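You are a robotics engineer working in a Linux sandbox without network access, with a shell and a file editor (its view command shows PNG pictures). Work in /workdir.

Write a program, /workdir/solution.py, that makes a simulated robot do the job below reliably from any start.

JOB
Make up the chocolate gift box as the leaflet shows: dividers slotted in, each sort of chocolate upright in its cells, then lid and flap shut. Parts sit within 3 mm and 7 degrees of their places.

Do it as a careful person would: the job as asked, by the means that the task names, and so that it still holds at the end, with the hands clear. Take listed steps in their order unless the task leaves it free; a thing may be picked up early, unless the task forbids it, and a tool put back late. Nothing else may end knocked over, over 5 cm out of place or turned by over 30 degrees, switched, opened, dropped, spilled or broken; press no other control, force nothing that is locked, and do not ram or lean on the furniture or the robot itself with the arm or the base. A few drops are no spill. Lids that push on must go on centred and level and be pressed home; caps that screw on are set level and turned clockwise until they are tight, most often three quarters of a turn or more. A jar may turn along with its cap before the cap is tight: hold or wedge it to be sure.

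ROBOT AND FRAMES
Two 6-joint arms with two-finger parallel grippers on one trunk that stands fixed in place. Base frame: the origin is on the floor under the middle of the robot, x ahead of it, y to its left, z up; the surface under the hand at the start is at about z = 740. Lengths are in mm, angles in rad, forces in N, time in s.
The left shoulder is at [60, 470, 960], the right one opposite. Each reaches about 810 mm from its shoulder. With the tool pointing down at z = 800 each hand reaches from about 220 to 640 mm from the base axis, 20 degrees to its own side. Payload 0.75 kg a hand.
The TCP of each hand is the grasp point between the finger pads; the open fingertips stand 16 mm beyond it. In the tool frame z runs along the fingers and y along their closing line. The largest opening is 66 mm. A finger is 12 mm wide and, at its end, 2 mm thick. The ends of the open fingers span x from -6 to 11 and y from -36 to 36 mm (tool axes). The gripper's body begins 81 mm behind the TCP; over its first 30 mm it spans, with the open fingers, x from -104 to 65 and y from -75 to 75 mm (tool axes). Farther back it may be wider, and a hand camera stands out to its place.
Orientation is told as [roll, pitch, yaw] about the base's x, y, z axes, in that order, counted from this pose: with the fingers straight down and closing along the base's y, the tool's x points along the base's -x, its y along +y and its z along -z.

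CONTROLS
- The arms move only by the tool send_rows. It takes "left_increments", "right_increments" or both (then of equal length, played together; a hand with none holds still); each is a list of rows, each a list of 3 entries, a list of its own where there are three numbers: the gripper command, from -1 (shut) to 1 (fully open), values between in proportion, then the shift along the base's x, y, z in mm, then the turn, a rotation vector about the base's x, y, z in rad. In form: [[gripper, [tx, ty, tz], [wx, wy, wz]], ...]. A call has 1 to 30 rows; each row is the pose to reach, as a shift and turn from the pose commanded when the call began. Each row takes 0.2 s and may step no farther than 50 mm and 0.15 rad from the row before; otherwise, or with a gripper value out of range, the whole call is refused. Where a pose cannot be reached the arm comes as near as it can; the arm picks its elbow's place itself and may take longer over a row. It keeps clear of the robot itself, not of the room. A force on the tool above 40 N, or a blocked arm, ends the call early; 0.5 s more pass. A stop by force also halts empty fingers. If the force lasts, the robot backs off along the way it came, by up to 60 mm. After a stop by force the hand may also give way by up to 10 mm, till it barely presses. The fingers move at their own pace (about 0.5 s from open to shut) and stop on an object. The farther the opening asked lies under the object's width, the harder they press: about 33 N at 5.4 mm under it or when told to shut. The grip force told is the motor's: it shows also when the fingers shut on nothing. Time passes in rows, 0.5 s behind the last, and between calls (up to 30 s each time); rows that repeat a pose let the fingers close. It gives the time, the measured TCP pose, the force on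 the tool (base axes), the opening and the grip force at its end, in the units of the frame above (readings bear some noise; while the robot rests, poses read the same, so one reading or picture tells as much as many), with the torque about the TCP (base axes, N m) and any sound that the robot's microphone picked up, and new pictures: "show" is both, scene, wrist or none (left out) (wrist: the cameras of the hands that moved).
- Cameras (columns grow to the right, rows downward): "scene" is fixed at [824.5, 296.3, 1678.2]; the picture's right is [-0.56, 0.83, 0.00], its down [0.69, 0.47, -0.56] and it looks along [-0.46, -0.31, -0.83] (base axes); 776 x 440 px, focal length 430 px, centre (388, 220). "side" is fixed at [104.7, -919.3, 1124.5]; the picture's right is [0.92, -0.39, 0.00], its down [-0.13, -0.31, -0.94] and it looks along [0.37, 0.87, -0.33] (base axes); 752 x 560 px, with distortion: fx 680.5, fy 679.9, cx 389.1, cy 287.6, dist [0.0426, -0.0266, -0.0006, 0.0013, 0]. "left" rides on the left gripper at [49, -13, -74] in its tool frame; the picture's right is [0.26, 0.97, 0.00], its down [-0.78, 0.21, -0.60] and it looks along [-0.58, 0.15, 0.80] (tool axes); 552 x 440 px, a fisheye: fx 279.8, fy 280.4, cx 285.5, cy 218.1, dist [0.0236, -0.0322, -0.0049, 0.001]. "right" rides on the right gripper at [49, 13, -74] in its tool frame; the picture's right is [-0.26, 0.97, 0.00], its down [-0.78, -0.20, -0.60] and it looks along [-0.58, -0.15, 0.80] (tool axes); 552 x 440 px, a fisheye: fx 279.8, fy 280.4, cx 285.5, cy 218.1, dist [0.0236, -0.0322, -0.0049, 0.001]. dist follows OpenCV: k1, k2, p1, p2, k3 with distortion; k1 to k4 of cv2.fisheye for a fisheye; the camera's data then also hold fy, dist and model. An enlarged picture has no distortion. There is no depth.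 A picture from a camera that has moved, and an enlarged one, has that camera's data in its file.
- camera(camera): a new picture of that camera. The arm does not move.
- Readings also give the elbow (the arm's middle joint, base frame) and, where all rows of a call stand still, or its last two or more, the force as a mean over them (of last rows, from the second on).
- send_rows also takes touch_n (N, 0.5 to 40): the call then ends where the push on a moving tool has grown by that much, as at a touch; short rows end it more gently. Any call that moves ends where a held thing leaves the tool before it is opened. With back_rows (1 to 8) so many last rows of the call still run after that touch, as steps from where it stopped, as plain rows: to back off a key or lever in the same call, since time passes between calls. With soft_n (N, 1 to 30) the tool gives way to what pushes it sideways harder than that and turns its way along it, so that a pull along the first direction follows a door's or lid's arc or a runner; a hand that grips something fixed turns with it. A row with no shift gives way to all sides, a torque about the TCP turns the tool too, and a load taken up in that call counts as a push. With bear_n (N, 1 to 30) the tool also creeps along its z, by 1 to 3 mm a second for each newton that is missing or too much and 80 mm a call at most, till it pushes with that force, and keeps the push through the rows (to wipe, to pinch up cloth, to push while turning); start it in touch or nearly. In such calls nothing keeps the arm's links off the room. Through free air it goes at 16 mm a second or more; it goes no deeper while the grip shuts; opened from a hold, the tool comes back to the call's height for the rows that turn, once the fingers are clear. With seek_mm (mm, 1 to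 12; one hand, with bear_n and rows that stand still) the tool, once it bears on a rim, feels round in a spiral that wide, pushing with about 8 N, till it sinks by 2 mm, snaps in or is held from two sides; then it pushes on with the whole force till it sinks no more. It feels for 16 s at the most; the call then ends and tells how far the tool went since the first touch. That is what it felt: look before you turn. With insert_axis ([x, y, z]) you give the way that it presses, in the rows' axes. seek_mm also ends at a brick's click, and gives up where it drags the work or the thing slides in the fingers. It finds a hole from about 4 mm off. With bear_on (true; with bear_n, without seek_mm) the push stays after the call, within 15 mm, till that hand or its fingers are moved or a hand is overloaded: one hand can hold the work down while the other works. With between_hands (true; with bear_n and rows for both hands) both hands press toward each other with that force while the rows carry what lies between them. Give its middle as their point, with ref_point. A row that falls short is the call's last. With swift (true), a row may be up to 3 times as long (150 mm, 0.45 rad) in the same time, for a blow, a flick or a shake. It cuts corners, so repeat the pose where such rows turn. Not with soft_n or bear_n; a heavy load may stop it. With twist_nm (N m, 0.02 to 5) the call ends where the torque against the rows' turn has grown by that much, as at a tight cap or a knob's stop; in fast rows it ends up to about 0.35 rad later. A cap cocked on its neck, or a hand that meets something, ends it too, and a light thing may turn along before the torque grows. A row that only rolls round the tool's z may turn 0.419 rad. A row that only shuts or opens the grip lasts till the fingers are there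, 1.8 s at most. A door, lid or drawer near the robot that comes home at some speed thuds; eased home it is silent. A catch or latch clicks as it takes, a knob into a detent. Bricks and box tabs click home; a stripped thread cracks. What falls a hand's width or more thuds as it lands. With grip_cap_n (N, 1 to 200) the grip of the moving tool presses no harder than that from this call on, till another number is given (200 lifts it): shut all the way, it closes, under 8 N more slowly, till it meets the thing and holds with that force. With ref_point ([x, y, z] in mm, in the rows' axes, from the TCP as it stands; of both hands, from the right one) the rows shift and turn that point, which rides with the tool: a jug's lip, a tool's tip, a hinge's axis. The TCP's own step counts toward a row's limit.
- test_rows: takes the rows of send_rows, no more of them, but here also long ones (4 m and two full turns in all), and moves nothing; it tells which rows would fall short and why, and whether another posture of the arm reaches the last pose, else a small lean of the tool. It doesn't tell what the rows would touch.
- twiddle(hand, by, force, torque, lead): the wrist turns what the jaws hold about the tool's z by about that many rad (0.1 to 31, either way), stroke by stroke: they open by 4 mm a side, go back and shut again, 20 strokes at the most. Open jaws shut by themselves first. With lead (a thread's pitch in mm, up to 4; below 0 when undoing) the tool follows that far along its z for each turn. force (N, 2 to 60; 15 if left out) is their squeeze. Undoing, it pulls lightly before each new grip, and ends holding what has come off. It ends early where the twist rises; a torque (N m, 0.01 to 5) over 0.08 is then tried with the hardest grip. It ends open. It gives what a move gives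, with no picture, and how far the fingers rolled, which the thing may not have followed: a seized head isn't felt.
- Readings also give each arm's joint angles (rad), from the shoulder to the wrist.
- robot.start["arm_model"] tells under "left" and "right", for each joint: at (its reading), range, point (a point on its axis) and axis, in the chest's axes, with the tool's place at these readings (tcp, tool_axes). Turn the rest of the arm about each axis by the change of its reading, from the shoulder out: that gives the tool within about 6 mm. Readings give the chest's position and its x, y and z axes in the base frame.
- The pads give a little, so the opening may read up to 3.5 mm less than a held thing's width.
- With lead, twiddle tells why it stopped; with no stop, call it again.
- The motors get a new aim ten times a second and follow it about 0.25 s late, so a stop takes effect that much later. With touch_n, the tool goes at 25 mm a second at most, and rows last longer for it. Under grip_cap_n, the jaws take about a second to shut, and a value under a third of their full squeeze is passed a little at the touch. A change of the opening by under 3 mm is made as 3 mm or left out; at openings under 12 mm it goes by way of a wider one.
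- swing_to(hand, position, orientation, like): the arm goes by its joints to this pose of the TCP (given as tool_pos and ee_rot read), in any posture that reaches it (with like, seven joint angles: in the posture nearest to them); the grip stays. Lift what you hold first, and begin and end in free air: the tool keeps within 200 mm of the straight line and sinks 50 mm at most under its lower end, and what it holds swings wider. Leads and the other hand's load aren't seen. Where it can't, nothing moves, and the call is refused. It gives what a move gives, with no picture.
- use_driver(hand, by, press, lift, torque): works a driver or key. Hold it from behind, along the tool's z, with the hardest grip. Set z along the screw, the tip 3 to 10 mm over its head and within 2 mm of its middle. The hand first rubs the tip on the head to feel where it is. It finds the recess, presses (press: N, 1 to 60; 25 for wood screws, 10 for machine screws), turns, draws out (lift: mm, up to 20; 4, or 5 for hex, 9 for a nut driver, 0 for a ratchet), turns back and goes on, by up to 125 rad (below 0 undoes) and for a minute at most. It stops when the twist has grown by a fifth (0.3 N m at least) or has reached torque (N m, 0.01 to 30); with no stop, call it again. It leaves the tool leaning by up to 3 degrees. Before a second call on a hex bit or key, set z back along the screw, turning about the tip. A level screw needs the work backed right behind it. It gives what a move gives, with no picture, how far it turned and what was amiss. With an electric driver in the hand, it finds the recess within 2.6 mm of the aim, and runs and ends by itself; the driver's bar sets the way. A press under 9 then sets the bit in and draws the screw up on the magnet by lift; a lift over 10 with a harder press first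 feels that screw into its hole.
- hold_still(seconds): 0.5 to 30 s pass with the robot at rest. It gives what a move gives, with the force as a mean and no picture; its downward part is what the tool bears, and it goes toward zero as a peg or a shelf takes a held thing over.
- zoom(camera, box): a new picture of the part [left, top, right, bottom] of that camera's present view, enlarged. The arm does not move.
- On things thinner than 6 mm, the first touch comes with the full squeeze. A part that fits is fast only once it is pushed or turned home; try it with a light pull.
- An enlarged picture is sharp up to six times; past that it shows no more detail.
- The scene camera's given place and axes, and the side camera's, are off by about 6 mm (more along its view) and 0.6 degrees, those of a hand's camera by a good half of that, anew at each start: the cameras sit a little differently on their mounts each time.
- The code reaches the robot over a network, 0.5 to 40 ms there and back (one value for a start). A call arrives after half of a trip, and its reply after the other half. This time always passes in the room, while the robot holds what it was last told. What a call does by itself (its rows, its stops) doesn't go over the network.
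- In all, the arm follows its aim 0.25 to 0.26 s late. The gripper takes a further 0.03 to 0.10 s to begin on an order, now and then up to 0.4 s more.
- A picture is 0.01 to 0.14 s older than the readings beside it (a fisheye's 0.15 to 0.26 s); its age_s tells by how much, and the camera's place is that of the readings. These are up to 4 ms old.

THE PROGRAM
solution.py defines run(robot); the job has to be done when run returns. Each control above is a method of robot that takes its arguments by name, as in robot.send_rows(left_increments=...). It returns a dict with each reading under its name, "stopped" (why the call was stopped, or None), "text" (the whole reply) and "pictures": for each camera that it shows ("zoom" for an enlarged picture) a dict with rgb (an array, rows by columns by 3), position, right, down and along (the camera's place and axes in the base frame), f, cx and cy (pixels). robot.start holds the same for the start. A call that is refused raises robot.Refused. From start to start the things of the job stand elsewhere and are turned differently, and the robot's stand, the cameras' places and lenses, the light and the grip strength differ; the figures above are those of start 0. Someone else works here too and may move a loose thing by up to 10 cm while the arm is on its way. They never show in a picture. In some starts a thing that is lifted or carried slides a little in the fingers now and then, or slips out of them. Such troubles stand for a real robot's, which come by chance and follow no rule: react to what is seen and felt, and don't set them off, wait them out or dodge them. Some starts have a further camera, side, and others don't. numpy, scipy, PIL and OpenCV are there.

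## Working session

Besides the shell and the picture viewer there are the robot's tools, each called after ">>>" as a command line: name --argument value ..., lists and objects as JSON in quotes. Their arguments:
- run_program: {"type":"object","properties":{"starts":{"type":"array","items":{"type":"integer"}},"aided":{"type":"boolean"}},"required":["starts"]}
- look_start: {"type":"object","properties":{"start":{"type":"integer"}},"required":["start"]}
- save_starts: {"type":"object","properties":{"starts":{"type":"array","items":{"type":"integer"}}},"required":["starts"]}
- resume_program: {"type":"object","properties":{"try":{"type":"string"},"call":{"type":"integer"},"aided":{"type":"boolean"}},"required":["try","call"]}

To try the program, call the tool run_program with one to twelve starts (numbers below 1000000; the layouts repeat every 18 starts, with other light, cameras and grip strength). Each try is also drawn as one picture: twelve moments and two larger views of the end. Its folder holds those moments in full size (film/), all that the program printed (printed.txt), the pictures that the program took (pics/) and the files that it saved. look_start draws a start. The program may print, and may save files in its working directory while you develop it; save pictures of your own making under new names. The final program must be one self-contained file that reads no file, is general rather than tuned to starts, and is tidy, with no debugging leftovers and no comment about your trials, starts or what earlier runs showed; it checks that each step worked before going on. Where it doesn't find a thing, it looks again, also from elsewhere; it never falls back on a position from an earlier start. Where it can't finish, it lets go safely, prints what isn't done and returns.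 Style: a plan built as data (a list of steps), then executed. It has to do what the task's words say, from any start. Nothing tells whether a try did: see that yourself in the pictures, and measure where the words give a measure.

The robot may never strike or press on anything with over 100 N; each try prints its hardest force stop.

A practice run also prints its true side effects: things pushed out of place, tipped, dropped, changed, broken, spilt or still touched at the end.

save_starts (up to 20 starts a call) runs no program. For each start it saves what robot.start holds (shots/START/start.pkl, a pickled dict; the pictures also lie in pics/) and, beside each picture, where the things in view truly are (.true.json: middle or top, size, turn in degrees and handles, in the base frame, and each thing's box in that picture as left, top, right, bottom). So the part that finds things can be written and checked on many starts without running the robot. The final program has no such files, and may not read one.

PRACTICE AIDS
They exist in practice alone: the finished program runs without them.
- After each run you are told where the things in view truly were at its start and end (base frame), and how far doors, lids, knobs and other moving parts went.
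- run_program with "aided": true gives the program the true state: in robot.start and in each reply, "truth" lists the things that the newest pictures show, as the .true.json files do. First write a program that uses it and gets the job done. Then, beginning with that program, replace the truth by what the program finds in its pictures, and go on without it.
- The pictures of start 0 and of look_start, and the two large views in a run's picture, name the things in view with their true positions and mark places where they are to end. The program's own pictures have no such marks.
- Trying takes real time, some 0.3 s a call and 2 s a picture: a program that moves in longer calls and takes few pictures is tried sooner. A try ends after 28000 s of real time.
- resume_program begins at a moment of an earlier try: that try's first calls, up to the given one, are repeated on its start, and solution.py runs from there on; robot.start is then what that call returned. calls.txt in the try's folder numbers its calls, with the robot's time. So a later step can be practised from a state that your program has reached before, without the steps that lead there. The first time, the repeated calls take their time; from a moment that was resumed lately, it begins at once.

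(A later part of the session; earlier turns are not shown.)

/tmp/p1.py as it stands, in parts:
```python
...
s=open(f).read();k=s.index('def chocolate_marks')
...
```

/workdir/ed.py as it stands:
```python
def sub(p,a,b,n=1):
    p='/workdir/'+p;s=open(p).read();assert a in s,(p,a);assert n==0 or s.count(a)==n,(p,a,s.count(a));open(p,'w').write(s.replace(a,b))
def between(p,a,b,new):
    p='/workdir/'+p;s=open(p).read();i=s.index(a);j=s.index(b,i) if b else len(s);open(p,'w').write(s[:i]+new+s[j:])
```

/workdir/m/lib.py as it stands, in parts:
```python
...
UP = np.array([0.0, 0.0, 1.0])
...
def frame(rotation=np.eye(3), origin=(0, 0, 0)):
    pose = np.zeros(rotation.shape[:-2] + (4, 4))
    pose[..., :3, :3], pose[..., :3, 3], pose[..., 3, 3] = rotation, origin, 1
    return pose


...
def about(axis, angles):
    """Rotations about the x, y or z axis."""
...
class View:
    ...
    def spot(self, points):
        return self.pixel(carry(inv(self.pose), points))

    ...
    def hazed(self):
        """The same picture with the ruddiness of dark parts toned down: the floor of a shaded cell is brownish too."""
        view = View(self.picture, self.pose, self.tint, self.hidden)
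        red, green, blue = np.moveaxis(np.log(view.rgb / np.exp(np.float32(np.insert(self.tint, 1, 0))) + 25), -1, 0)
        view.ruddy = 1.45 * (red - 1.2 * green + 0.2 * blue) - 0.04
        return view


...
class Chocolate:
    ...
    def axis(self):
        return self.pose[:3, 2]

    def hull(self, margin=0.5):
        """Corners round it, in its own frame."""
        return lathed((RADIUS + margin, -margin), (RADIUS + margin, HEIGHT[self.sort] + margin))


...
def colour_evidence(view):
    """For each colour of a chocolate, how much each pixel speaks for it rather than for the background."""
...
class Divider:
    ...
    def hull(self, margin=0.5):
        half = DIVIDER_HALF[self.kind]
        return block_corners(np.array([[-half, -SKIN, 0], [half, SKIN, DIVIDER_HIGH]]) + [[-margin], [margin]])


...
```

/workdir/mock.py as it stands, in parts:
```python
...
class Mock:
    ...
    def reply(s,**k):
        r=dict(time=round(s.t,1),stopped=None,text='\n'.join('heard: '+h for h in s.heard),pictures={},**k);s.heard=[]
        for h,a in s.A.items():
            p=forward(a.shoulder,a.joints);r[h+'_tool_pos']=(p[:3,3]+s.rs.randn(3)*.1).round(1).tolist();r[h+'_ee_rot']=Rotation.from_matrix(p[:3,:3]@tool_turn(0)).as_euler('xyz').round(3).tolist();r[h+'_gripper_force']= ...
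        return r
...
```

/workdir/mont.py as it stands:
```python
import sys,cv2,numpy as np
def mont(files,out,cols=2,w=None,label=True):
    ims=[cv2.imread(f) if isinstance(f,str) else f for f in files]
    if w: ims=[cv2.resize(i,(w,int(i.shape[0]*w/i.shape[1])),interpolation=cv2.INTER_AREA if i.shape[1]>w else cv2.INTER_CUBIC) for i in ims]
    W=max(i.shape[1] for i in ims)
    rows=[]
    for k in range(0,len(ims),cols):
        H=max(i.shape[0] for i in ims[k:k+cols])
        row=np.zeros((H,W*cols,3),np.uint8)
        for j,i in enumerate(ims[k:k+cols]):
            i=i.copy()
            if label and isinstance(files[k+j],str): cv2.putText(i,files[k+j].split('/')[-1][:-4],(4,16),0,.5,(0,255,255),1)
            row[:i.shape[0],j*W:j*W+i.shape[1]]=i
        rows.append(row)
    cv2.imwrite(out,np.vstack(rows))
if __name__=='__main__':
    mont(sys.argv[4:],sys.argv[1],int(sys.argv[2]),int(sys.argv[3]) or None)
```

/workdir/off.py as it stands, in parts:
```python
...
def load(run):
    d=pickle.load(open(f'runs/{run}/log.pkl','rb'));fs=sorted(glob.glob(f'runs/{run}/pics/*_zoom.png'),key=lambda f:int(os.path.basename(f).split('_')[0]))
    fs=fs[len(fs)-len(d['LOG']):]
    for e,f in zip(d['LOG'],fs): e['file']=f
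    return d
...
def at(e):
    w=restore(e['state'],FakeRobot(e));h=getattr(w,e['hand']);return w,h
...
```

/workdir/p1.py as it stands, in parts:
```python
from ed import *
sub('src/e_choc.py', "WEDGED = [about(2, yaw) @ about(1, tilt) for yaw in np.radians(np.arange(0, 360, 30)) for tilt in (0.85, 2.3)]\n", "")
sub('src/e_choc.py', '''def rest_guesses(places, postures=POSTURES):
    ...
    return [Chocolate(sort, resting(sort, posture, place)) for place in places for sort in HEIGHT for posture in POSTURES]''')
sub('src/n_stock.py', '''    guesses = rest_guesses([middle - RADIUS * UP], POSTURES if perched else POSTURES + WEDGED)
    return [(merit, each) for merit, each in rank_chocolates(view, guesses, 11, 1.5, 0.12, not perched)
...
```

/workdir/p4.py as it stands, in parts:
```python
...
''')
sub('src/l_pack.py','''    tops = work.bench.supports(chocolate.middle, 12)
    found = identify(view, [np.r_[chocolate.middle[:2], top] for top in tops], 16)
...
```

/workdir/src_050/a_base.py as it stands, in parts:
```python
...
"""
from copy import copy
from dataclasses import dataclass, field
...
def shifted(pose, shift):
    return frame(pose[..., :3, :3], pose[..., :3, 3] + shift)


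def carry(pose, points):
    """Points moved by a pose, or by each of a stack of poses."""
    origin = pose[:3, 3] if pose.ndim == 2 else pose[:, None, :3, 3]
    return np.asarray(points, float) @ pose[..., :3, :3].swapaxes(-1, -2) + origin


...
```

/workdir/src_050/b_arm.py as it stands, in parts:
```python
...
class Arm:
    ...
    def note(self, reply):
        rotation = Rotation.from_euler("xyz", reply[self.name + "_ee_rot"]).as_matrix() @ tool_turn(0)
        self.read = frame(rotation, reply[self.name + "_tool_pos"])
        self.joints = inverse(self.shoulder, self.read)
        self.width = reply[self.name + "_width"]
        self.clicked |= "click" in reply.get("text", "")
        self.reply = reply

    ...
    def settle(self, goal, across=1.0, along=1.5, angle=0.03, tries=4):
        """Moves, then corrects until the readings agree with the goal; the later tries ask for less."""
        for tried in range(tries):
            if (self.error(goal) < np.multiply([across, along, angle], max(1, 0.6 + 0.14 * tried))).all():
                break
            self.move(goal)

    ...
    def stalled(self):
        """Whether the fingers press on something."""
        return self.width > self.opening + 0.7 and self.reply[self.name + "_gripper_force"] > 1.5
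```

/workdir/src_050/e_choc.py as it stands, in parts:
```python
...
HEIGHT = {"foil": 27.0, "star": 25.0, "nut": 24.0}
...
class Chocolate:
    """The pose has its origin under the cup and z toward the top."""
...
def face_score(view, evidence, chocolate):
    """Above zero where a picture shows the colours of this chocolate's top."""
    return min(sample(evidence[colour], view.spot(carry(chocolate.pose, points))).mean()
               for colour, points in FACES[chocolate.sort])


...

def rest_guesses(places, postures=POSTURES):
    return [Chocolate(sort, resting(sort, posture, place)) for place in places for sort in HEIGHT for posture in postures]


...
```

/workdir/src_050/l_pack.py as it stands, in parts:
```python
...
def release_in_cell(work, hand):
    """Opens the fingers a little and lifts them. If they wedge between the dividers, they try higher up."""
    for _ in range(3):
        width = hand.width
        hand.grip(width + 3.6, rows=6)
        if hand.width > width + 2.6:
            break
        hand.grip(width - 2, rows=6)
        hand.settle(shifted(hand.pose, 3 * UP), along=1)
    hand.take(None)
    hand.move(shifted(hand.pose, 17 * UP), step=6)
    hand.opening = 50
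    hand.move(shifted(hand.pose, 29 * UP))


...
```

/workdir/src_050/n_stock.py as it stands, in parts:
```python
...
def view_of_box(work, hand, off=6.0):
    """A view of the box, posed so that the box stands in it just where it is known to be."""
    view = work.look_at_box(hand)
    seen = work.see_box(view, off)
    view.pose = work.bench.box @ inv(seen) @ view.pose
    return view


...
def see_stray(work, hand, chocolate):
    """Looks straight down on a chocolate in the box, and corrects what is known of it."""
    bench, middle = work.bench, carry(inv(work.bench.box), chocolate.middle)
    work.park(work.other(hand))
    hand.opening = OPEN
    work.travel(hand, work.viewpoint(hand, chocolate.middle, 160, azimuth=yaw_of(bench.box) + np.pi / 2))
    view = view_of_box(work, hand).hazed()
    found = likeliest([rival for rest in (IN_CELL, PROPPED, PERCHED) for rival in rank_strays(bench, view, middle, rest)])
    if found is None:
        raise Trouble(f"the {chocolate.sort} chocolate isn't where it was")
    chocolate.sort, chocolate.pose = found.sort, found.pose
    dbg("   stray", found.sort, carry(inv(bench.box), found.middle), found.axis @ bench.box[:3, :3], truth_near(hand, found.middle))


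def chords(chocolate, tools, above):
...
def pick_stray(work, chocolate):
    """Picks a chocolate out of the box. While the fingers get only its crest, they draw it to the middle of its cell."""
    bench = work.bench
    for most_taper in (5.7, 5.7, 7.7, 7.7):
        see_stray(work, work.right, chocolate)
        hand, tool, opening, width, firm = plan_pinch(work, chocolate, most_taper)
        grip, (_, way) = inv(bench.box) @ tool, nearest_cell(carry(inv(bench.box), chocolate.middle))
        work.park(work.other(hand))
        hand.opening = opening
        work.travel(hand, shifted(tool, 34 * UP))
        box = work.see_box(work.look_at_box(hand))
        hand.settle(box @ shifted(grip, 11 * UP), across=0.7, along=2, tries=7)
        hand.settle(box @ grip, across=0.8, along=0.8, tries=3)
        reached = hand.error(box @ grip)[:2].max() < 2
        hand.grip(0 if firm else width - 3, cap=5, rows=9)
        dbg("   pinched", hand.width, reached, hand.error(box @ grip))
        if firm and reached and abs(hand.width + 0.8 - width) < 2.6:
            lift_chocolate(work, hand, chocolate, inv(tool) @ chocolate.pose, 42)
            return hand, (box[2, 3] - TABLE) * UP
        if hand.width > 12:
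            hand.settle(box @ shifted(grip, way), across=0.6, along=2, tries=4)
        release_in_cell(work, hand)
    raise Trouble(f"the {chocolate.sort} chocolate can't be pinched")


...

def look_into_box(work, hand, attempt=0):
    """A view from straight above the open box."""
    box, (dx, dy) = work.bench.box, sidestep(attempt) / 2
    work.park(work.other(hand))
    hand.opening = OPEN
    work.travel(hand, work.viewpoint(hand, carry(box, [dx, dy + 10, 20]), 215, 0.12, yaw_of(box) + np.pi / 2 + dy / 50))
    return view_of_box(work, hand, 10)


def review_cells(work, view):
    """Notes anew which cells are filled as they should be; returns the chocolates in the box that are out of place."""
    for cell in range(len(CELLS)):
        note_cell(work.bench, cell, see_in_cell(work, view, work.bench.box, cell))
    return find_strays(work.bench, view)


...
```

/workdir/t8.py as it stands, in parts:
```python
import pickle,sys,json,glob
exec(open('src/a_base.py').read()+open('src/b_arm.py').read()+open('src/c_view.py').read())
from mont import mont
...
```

```bash
cd /workdir && cat > /tmp/e.py <<'E'
exec(open('/workdir/ed.py').read())
sub('src/b_arm.py','''        self.width = reply[self.name + "_width"]
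''','''        self.width, self.force = reply[self.name + "_width"], reply[self.name + "_gripper_force"]
''')
sub('src/b_arm.py','''self.reply[self.name + "_gripper_force"] > 1.5''','self.force > 1.5')
sub('src/l_pack.py','if hand.width > width + 2.6:','if hand.width > width + 2.6 and hand.force < 10:')
sub('src/n_stock.py','''            hand.settle(box @ shifted(grip, way), across=0.6, along=2, tries=4)
''','''            with suppress(Trouble):             # the crest may slip from the fingers on the way
                hand.settle(box @ shifted(grip, way), across=0.6, along=2, tries=4)
''')
sub('src/a_base.py','from copy import copy','from contextlib import suppress\nfrom copy import copy')
E
python3 /tmp/e.py; grep -n '_gripper_force' src/*.py; cat > t104.py <<'E'
# all overview pictures of drop tests + packed boxes, with a given colour test
exec(open('off.py').read())
import glob
old=deeply_coloured
def deeply_coloured(view,each):
    inside = np.zeros(view.hidden.shape, np.uint8)
    cv2.fillConvexPoly(inside, cv2.convexHull(view.spot(carry(each.pose, each.hull())).astype(np.int32)), 1)
    m=(inside > 0) & (view.hidden == 0)
    if m.sum()<=.4*inside.sum(): return False
    each.note=(old(view,each),round(np.mean(view.ruddy[m]>.48),2),round(np.mean(colour_evidence(view)['cream'][m]>.3),2))
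    return True
_rs=rank_strays
def rank_strays(*a):
    r=_rs(*a)
    for m,e in r: e.merit=m
    return r
part=int(sys.argv[1]);E=[]
for run in sys.argv[2:]:
    d=load(run);E+=[(run,e) for e in d['LOG'] if 'look_into_box' in e['stack']][:5]
for run,e in E[part::2]:
    try:
        w,h=at(e)
        if len(w.bench.seated)<5: continue
        v=view_of_box(w,h,10);st=review_cells(w,v)
        if any(not s.note[0] for s in st): print(run,e['n'],len(w.bench.packed),*[f"{s.sort}{carry(inv(w.bench.box),s.middle).round()} {s.axis[2]:.1f} m{s.merit:.2f} {s.note[1:]}".replace('np.float64','') for s in st if not s.note[0]],flush=True)
    except Trouble as x: pass
print(len(E))
E
R="051_start301 051_start224 051_start305 051_start307 051_start312 050_start310 050_start316 050_start303 050_start309 037_start45 037_start38 038_start70 039_start65 037_start51"; (timeout 560 python3 t104.py 0 $R > /tmp/a0 & timeout 560 python3 t104.py 1 $R > /tmp/a1; wait); sort /tmp/a0 /tmp/a1 | cut -c1-200
```

```text
src/b_arm.py:70:        self.width, self.force = reply[self.name + "_width"], reply[self.name + "_gripper_force"]
051_start301 112 1 star[19. 51. 16.] 1.0 m2.14 ((0.09), (0.54))
051_start301 115 1 star[19. 51. 16.] 1.0 m2.09 ((0.09), (0.57))
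051_start301 119 1 star[19. 51. 16.] 1.0 m2.09 ((0.09), (0.58))
051_start301 123 1 star[19. 51. 16.] 1.0 m2.07 ((0.08), (0.56))
051_start307 100 1 nut[-58.  36.  17.] 0.0 m2.10 ((0.0), (0.0))
051_start307 108 1 nut[-57.  38.  17.] -0.0 m2.34 ((0.0), (0.0))
051_start307 112 1 nut[-56.  35.  22.] 0.6 m2.07 ((0.0), (0.0)) nut[-58. -50.  16.] -0.0 m2.06 ((0.0), (0.0))
051_start307 96 1 nut[-60.  36.  17.] -0.0 m2.15 ((0.0), (0.0))
61
61
```

```bash
cd /workdir && cat > /tmp/e.py <<'E'
exec(open('/workdir/ed.py').read())
between('src/e_choc.py','def deeply_coloured','def rest_guesses','''def well_coloured(view, each):
    """Whether a chocolate's outline holds its colours, as mere edges of an empty cell may fit it too."""
    inside = np.zeros(view.hidden.shape, np.uint8)
    cv2.fillConvexPoly(inside, cv2.convexHull(view.spot(carry(each.pose, each.hull())).astype(np.int32)), 1)
    shown, coloured, least = (inside > 0) & (view.hidden == 0), view.ruddy > 0.48, 0.45
    if each.sort == "star":
        coloured, least = coloured | (colour_evidence(view)["cream"] > 0.3), 0.3
    return shown.sum() > 0.4 * inside.sum() and coloured[shown].mean() > least


''')
sub('src/n_stock.py','deeply_coloured','well_coloured')
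sub('src/n_stock.py','''    chocolate.sort, chocolate.pose = found.sort, found.pose
''','''    chocolate.sort, chocolate.pose = found.sort, found.pose
    if found.sort == "star" and found.axis[2] > 0.9 and face_score(view, colour_evidence(view), found) < 0:
        chocolate.pose = found.pose @ frame(about(0, np.pi), HEIGHT["star"] * UP)      # its sole may be cream too
''')
E
python3 /tmp/e.py; cat > t105.py <<'E'
exec(open('off.py').read())
part=int(sys.argv[1]);E=[]
for run in sys.argv[2:]:
    d=load(run);E+=[(run,e) for e in d['LOG'] if 'look_into_box' in e['stack']][:4]
for run,e in E[part::2]:
    try:
        w,h=at(e);b=w.bench
        if len(b.seated)<5: continue
        v=view_of_box(w,h,10);st=review_cells(w,v);hz=v.hazed();ev=colour_evidence(hz)
        print(run[4:],e['n'],len(b.packed),*[f"{s.sort}{carry(inv(b.box),s.middle).round().astype(int)} {s.axis[2]:.1f}"+(f" face{face_score(hz,ev,s):.2f}" if s.sort=='star' and s.axis[2]>.9 else '') for s in st],'packed faces',[round(float(face_score(hz,ev,Chocolate('star',b.box@p.pose))),2) for p in b.packed.values() if p.sort=='star'],flush=True)
    except Trouble as x: pass
E
R="051_start301 051_start224 051_start307 050_start310 050_start316 050_start309 049_start303 037_start45 038_start70"; (timeout 560 python3 t105.py 0 $R > /tmp/a0 & timeout 560 python3 t105.py 1 $R > /tmp/a1; wait); sort /tmp/a0 /tmp/a1 | cut -c1-130
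```

```text
start224 100 1 star[-17  36  17] -0.1 packed faces []
start224 103 1 star[-17  38  17] -0.0 packed faces []
start224 107 1 star[-25 -41  16] -1.0 packed faces []
start224 111 1 star[-17   2  17] -0.1 packed faces []
start301 106 1 star[-65   5  17] -0.1 packed faces []
start301 112 1 star[19 51 16] 1.0 face-0.50 packed faces []
start301 115 1 nut[61  2 16] -1.0 star[19 51 16] 1.0 face-0.50 packed faces []
start301 119 1 nut[-19 -38  17] 0.1 star[19 51 16] 1.0 face-0.50 packed faces []
start303 114 1 nut[14 35 17] -0.0 packed faces [0.59]
start303 117 1 nut[12 37 16] -1.0 packed faces [0.56]
start303 121 1 nut[27 33 17] -0.1 packed faces [0.58]
start303 130 1 nut[20 38 17] -1.0 packed faces [0.56]
start307 100 1 foil[ 40 -20  37] 1.0 packed faces [0.6]
start307 104 1 foil[ 39 -10  38] 1.0 packed faces [0.6]
start307 108 1 foil[ 18 -37  17] -0.0 packed faces [0.6]
start307 96 1 foil[-3 13 40] 1.0 packed faces [0.38]
start309 105 1 star[-23  -5  17] -0.1 packed faces []
start309 114 1 star[-23  -4  17] -0.1 packed faces []
start309 122 2 packed faces [0.48]
start309 96 1 star[-25  -6  17] -0.1 packed faces []
start310 116 0 nut[-8 52 39] 0.8 packed faces []
start310 120 1 nut[-64 -41  17] 0.0 packed faces [0.6]
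start310 126 1 nut[-68  -7  17] -0.0 packed faces [0.6]
start310 134 1 nut[-17   9  17] 0.0 packed faces [0.6]
start316 102 1 nut[-68  -4  17] -0.1 packed faces [0.59]
start316 108 1 nut[-25   3  22] -0.7 packed faces [0.6]
start316 112 1 nut[-58  35  16] -1.0 packed faces [0.6]
start316 116 1 nut[-63   4  17] 0.0 packed faces [0.6]
start45 123 7 packed faces [0.59, 0.55]
start45 161 8 packed faces [0.59, 0.57]
start45 190 8 packed faces [0.59, 0.56]
start45 230 12 packed faces [0.59, 0.57, 0.6, 0.6]
start70 143 11 packed faces [0.58, 0.56, 0.6]
start70 161 10 packed faces [0.58, 0.54]
start70 173 10 packed faces [0.58, 0.55]
start70 185 10 packed faces [0.57, 0.55]
```

```bash
cd /workdir && cat fin.sh && ./fin.sh && wc -l solution.py && grep -n "dbg\|truth\|BOXLOG\|open(\|pickle" solution.py; python3 -m pyflakes solution.py 2>&1 | head; awk 'length>130' solution.py | wc -l; python3 - <<'E'
import ast,re
s=open('/workdir/solution.py').read();t=ast.parse(s)
names=[n.name for n in ast.walk(t) if isinstance(n,(ast.FunctionDef,ast.ClassDef))]+[x.id for n in t.body if isinstance(n,ast.Assign) for tg in n.targets for x in ast.walk(tg) if isinstance(x,ast.Name)]
print([n for n in names if len(re.findall(r'\b'+n+r'\b',s))<2])
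E
cat src/i_survey.py src/m_lid.py
```

```text
#!/bin/bash
# final build: no dbg lines
cd /workdir; cat src/[a-z]_*.py | grep -v '^ *dbg(' > solution.py; python3 -m py_compile solution.py && wc -l solution.py; grep -n "dbg\|BOXLOG\|truth" solution.py
2517 solution.py
python3.13: No module named pyflakes
4
['__iter__']


# ------------------------------------------------------------------ surveying the table

# Where to look: hand, point of the table, slant from straight down, and bearing of the sight.
SURVEY = [("right", 560, -130, 0.6, 0), ("right", 560, -370, 0.55, 0), ("right", 330, -370, 0.3, 0),
          ("right", 330, -130, 0.25, 0), ("right", 330, -90, 0.75, 1.2), ("left", 330, 370, 0.5, np.pi),
          ("left", 440, 370, 0.6, 0), ("left", 580, 330, 0.7, 0), ("left", 540, 130, 0.6, 0),
          ("left", 320, 160, 0.3, 0), ("left", 330, -250, 0.8, -1.3)]
RAIL = solid([[[-55, -7, 0], [55, 7, 8]]], [PLAIN], [])


def mosaic(views, image_of, height):
    """Points of a level plane, 2 mm apart, and what the best view of each shows there; zero where none does."""
    x, y = np.meshgrid(np.arange(205, 800, 2.0), np.arange(-640, 680, 2.0))
    points = np.stack([x, y, np.full_like(x, height)], -1)
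    values, nearest = np.zeros(x.shape, np.float32), np.full(x.shape, 560.0)
    for view in views:
        seen = carry(inv(view.pose), points.reshape(-1, 3)).reshape(points.shape)
        pixels, far = view.pixel(seen), norm(seen, axis=-1) ** 1.5 / np.sqrt(view.pose[2, 3] - height)
        better = view.clear(pixels) & (seen[..., 2] > 50) & (far < nearest)
        values[better], nearest[better] = sample(np.float32(image_of(view)), pixels)[better], far[better]
    return points, values


def find_boards(views):
    """The poses of the tray, on the right, and the rack, on the left. Both have a wooden border."""
    points, wood = mosaic(views, lambda view: ramp(view.yellow, 0.02, 0.22) * (view.ruddy < 0.42), BOARD_TOP)
    wood, steps = cv2.copyMakeBorder(wood, *[90] * 4, cv2.BORDER_CONSTANT), np.arange(-180, 181, 2.0)
    around, boards = np.stack(np.meshgrid(steps, steps), -1), {}
    for yaw in np.radians(np.arange(-90, 90, 1.5)):
        outside = (abs(around @ about(2, yaw)[:2, :2]) - BOARD_HALF).max(-1)
        border = np.float32(np.sign(outside) * (abs(outside) < 9))
        scores = -cv2.matchTemplate(wood, border, cv2.TM_CCORR) / (border < 0).sum()
        for side in (-1, 1):
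            likely = np.where((side * (points[..., 1] - 80) > 0) & (abs(points[..., 1]) < 560), scores, 0)
            if likely.max() > boards.get(side, [0.15])[0]:
                boards[side] = likely.max(), flat(*points.reshape(-1, 3)[likely.argmax()], yaw)
    dbg("   boards", [(round(score, 2), pose[:2, 3], round(np.degrees(yaw_of(pose)))) for score, pose in boards.values()])
    if len(boards) < 2:
        raise Trouble("the tray or the rack is not in sight")
    return [pose for _, pose in boards.values()]


def fit_divider(view, divider, off):
    """A standing divider's pose as this picture shows it, set upright, and the share of its edges that agree."""
    start = inv(view.pose) @ divider.pose
    x, _, found = fit(lambda x: [start @ nudge(x)],
                      lambda poses, reach: [solid_edges(view, DIVIDERS[divider.kind], poses[0], reach, [(RAIL, poses[0])])],
                      [off, off, 3, 0.07, 0.02, off / 120], narrowing(off * view.focal / start[2, 3].clip(80)))
    pose = divider.pose @ nudge(x)
    return levelled(pose @ flat(0, 0, DIVIDER_HIGH / 2), pose[2, 3]), share_agreeing(found, [start @ nudge(x)])


def find_dividers(bench, views):
    """Standing dividers, told by their gold faces. Part of a long one may pass for a short one, so the long come first."""
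    sightings, found = [], []
    for view in views:
        points, gold = mosaic([view], lambda view: (view.yellow > 0.95) & (view.ruddy < 0.36), BOARD_TOP + 12)
        gold = ndimage.binary_opening(gold > 0.5)
        labels, count = ndimage.label(ndimage.binary_dilation(gold, iterations=2))
        for patch in (points[gold & (labels == label)] for label in range(1, count + 1)):
            middle, sizes, angle = cv2.minAreaRect(patch[:, :2].astype(np.float32))
            kind = min(DIVIDER_HALF, key=lambda kind: abs(2 * DIVIDER_HALF[kind] - max(sizes)))
            guess = flat(*middle, bench.supports(patch.mean(0))[0], np.radians(angle + 90 * (sizes[1] > sizes[0])))
            ends = carry(guess, [[side * (max(sizes) / 2 + 8), 0, 16] for side in (-1, 1)])
            if abs(2 * DIVIDER_HALF[kind] - max(sizes)) < 18 and len(patch) > 100 and view.clear(view.spot(ends)).all():
                pose, share = fit_divider(view, Divider(kind, guess), 6)
                sightings.append((share + 0.15 * (kind == "long"), Divider(kind, pose)))
    for merit, new in sorted(sightings, key=lambda sighting: -sighting[0]):
        if merit > 0.5 and all((abs(carry(inv(old.pose), new.pose[:3, 3])[:2]) > [90, 22]).any() for old in found):
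            found.append(new)
    return found


def in_plain_sight(view, chocolate):
    return (unit(chocolate.middle - view.pose[:3, 3])[2] < -0.4
            and view.clear(view.spot(carry(chocolate.pose, chocolate.hull()))).mean() > 0.6)


def sight_chocolates(bench, view):
    """What may be loose chocolates in one view: (chocolate, the share of its outline that agrees, the line of sight)."""
    evidence = colour_evidence(view)
    for mark, top in product(chocolate_marks(view, evidence), (TABLE, BOARD_TOP)):
        place = np.r_[view.ground(view.spot(mark), top + 14)[:2], top]
        if top not in bench.supports(place, 14) or np.median(sample(view.light, view.spot(lathed((25, 0)) + place))) < 0.45:
            continue
        score, each = match_chocolate(view, evidence, rest_guesses([place]), 12)[0]
        if score > 0.2 and in_plain_sight(view, each) and each.middle[0] > 200 and top in bench.supports(each.middle, 9):
            share = fit_chocolate(view, each, [3, 3, 3, 0.03, 0.03, 0.2])[1]
            if share > max(0.55, 1 - score):
                yield each, share, unit(each.middle - view.pose[:3, 3])


def find_chocolates(bench, views):
    """Loose chocolates, the surest first. The other views tell whether one near a board's edge is on it or behind it."""
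    sightings = [sighting for view in views for sighting in sight_chocolates(bench, view)]
    sureness, found = np.zeros(len(sightings)), []
    for view in views:
        evidence = colour_evidence(view)
        for k, (each, share, _) in enumerate(sightings):
            if in_plain_sight(view, each):
                score = np.clip(match_chocolate(view, evidence, [each], 3)[0][0], -0.05, 0.9)
                sureness[k] += share * score * 0.2 ** count_near(bench.phantoms, each.middle)
    for each, _, sight in (sightings[k] for k in np.argsort(-sureness)):
        gaps = [each.middle - other.middle for other in found]
        if all(norm(gap[:2]) > 23 and norm(np.cross(gap, sight)) > 14 for gap in gaps):
            found.append(each)
    return found


def sidestep(attempt):
    """A shift along x and y, so that each further attempt looks from other places."""
    return 35 * min(attempt, 1) * about(2, 2.4 * attempt)[:2, 0]


def wall_sights(work):
    """Where to look for what lies close by the box's walls; behind it, the sight has to pass under the lid."""
    for x, y, slant in ((0, -HALF_Y - 20, 0.3), (HALF_X + 20, 0, 0.3), (-HALF_X - 20, 0, 0.3), (0, HALF_Y + 20, 0.9)):
        point = carry(work.bench.box, [x, y, 0])
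        inward = work.bench.box[:3, 3] - point
        hand = min(work.hands, key=lambda hand: norm(point - 1.5 * inward - hand.shoulder))
        yield hand.name, *point[:2], slant, np.arctan2(inward[1], inward[0])


def survey(work, attempt=0):
    """Looks over the table, and notes the boards, the dividers and the chocolates that are still loose."""
    bench, views = work.bench, Album()
    dx, dy = sidestep(attempt)
    for name, x, y, slant, azimuth in sorted([*SURVEY, *wall_sights(work)], key=lambda sight: sight[0] == "left"):
        hand = getattr(work, name)
        work.park(work.other(hand))
        hand.opening = OPEN
        view = work.look_down(hand, (x + dx, y + dy, TABLE), 180, 330, slant=slant, azimuth=azimuth + dy / 100)
        view.hide(carry(inv(view.pose) @ bench.box, loop(HALF_X + 6, HALF_Y + 6, RIM)))
        views.add(view)
    bench.boards = bench.boards or find_boards(views)
    bench.dividers = find_dividers(bench, views)
    bench.chocolates = find_chocolates(bench, views)[:len(CELLS) - len(bench.packed)]


# ------------------------------------------------------------------ lid and flap

STROKE_TURNS = np.array([tool_turn(yaw, lean) for yaw in np.radians(np.arange(0, 360, 15))
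                         for lean in (-1.05, -0.9, -0.7, -0.5, -0.25, 0, 0.25, 0.5, 0.7, 0.9, 1.05)])
LID_BAND = solid([], [], [loop(HALF_X - 6.5, HALF_Y - 6.5, 2)[:4]], 12).points
FLAP_BAND = np.array([[x, -25, 1] for x in range(-70, 71, 10)])


def blue_share(view, pose, points):
    pixels = view.spot(carry(pose, points))
    return np.mean(np.where(view.clear(pixels), sample(view.tone, pixels) > 0.2, 0.5))


def see_lid(work, hand):
    """Looks down on the box, and notes how far lid and flap stand open."""
    bench = work.bench
    work.park(work.other(hand))
    hand.opening = OPEN
    view = work.look_down(hand, bench.box[:3, 3] + 30 * UP, 150, 290, slant=0.15)
    fits = []
    for bench.lid, bench.flap in ((0, 0), (0, FLAP_SHUT), (LID_OPEN, 0)):
        fits.append(work.fit_box(view, bench.box, 20))
    box, share = max(fits, key=lambda each: each[1])
    if share < 0.5:
        raise Trouble("the box isn't where it was")
    angles = np.r_[0, np.linspace(0.2, LID_OPEN, 25)]
    shares = [blue_share(view, box @ lid_pose(angle), LID_BAND) for angle in angles]
    bench.box, bench.lid = levelled(box), angles[np.argmax(shares) * (shares[0] < 0.9)]
    sticks_out = max(blue_share(view, box @ flap_pose(0, angle), FLAP_BAND) for angle in (0, 0.4, 0.8))
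    bench.flap = FLAP_SHUT if bench.lid == 0 and sticks_out < 0.4 else 0.0
    dbg("   lid", [round(s, 2) for _, s in fits], np.round(shares, 2)[::3] * 100, round(sticks_out, 2), bench.lid, bench.flap, bench.box[:2, 3])


def stroke_poses(turns, tips):
    """Tool poses for each of the turns (first axis) with the fingertips at each of the points."""
    return frame(np.repeat(turns[:, None], len(tips), 1), tips - TIP * turns[:, None, :, 2])


def best_stroke(work, strokes, costs, lid_angles):
    """Of strokes in the box's frame, the one where only the fingertips come near: (hand, stroke)."""
    bench, options = work.bench, []
    balls = gripper_balls(0)
    behind_tips = balls[balls[:, 2] < -10]
    for hand in work.hands:
        cost = costs + work.rate(hand, bench.box @ strokes[:, 0], balls, ["hand"], least=4, ample=10)
        for k in np.linspace(1, strokes.shape[1] - 1, 5).astype(int):
            able = np.isfinite(cost)
            if able.any():
                poses = bench.box @ strokes[able, k]
                gap = clearance(bench.lid_blocks(lid_angles[k]), poses, behind_tips)
                cost[able] += (work.rate(hand, poses, behind_tips, ["lid", "hand"], least=3) / 2
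                               + np.where(gap > 0, np.maximum(8 - gap, 0) / 4, np.inf))
        options.append((cost.min(), hand, strokes[cost.argmin()]))
    cost, hand, stroke = min(options, key=lambda option: option[0])
    if not np.isfinite(cost):
        raise Trouble("no hand can get at the lid")
    dbg("   stroke", hand.name, round(cost, 1), stroke[0, :3, 2], stroke[0, :3, 0], stroke[0, :3, 3])
    return hand, stroke


def begin_stroke(work, hand, stroke):
    """Brings the shut fingertips to the stroke's start; returns the stroke as this arm has to aim for it."""
    work.park(work.other(hand))
    hand.opening = OPEN
    box = work.see_box(work.look_down(hand, work.bench.box[:3, 3] + 30 * UP, 120, 230, slant=0.3))
    hand.grip(0, cap=14)
    work.travel(hand, box @ stroke[0])
    hand.settle(box @ stroke[0], across=2, along=2)
    return box @ stroke


def shut_lid(work):
    """Pushes the lid over from behind; past the upright it sinks by its own weight."""
    bench = work.bench
    if len(bench.packed) < len(CELLS):
        inspect_box(work)
    for _ in range(3):
        if bench.lid == 0:
            return
        angles = np.linspace(bench.lid + 0.22, max(bench.lid - 1.4, 0.03), 16)
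        strokes = np.vstack([stroke_poses(STROKE_TURNS, np.array([carry(lid_pose(angle), [x, -45, 5]) for angle in angles]))
                             for x in (-68, -35, 0, 35, 68)])
        hand, stroke = best_stroke(work, strokes, 2 * (1 + strokes[:, 0, 2, 2]), np.minimum(angles - 0.04, bench.lid))
        stroke = begin_stroke(work, hand, stroke)
        hand.move(*stroke, step=7, learn=False)
        bench.lid = angles[-1]
        hand.move(work.backed_off(hand, shifted(hand.pose, 30 * UP), 20))
        see_lid(work, hand)
    if bench.lid > 0:
        raise Trouble("the lid doesn't stay down")


def shut_flap(work):
    """Folds the flap down the front wall and presses it until its catch takes."""
    bench = work.bench
    for press in (2, 5, 9):
        if bench.flap > 0:
            return
        tips = [carry(flap_pose(0, angle), [0, -23, 2.5 + 4.5 * max(np.sin(angle), 0)])
                for angle in np.linspace(-0.7, FLAP_SHUT, 12)]
        turns = np.array([about(2, aside) @ about(0, lean) @ about(1, cant) @ tool_turn(yaw) for aside, lean, cant, yaw in product(
            (0, -0.3, 0.3, -0.6, 0.6), (0.3, 0.45, 0.6, 0.75), (0, -0.3, 0.3, -0.6, 0.6), (-np.pi / 2, np.pi / 2))])
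        strokes = np.vstack([stroke_poses(turns, np.add(tips, [x, 0, 0])) for x in (0, -25, 25, -45, 45)])
        costs = abs(strokes[:, 0, 0, 3]) / 12 + 3 * abs(strokes[:, 0, 1, 1]) + 2 * abs(strokes[:, 0, 2, 1])
        hand, stroke = best_stroke(work, strokes, costs, np.full(len(tips), np.pi / 2))
        stroke = begin_stroke(work, hand, stroke)
        inward, hand.clicked = bench.box[:3, 1], False
        hand.move(*stroke, step=6, learn=False)
        if not hand.clicked:
            hand.move(shifted(stroke[-1], press * inward), step=2, learn=False)
        dbg("   flap", press, hand.clicked)
        hand.move(shifted(stroke[-1], -14 * inward + 5 * UP), shifted(stroke[-1], -30 * inward + 55 * UP))
        see_lid(work, hand)
        if bench.lid > 0:
            raise Trouble("the lid has come open")
    if bench.flap == 0:
        raise Trouble("the flap doesn't stay shut")
```

```bash
cd /workdir && cp solution.py solution_052.py && rm -rf src_052 && cp -r src src_052 && cat meas.py ends.py
```

```text
# python3 meas.py <<< "name boxx boxy yaw | 5 dividers x y | 10 chocs x y" ; sorts in the truth list's order
import sys,numpy as np
PAT=[["f","s","n","s"],["n","f","f","n"],["s","n","s","f"]];ORDER="fsnsnffnsn"
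D=np.array([[0,-20.5],[0,20.5],[-41,0],[0,0],[41,0]])
for line in sys.stdin:
    if not line.strip(): continue
    name,*v=line.replace('|',' ').split();v=np.array(v,float);b=v[:3];d=v[3:13].reshape(5,2);c=v[13:].reshape(-1,2)
    mid=np.vstack([d,b[:2]]).mean(0);a=np.radians(b[2]);R=np.array([[np.cos(a),-np.sin(a)],[np.sin(a),np.cos(a)]])
    p=(c-mid)@R;col=np.round(p[:,0]/41+1.5).astype(int);row=np.round(1-p[:,1]/41).astype(int)
    o=p-np.c_[(col-1.5)*41,(1-row)*41];dd=((d-mid)@R)[:,None]-D
    print(name,'sorts ok',all(PAT[r][k]==s for r,k,s in zip(row,col,ORDER)),'dividers',np.hypot(*dd.T).min(0).max().round(1),'chocs',np.sort(np.hypot(*o.T))[::-1][:4].round(1),'mean',o.mean(0).round(1))
# last zoom picture(s) of each run
import sys,glob,os
from mont import mont
fs=[]
for r in sys.argv[1:]:
    z=sorted(glob.glob(f'runs/{r}/pics/*_zoom.png'),key=lambda f:int(os.path.basename(f).split('_')[0]));fs.append(z[-1])
os.system(f'python3 mont.py v/a.png {min(len(fs),3 if len(fs)<=6 else 4)} {420 if len(fs)<=6 else 330} '+' '.join(fs))
```

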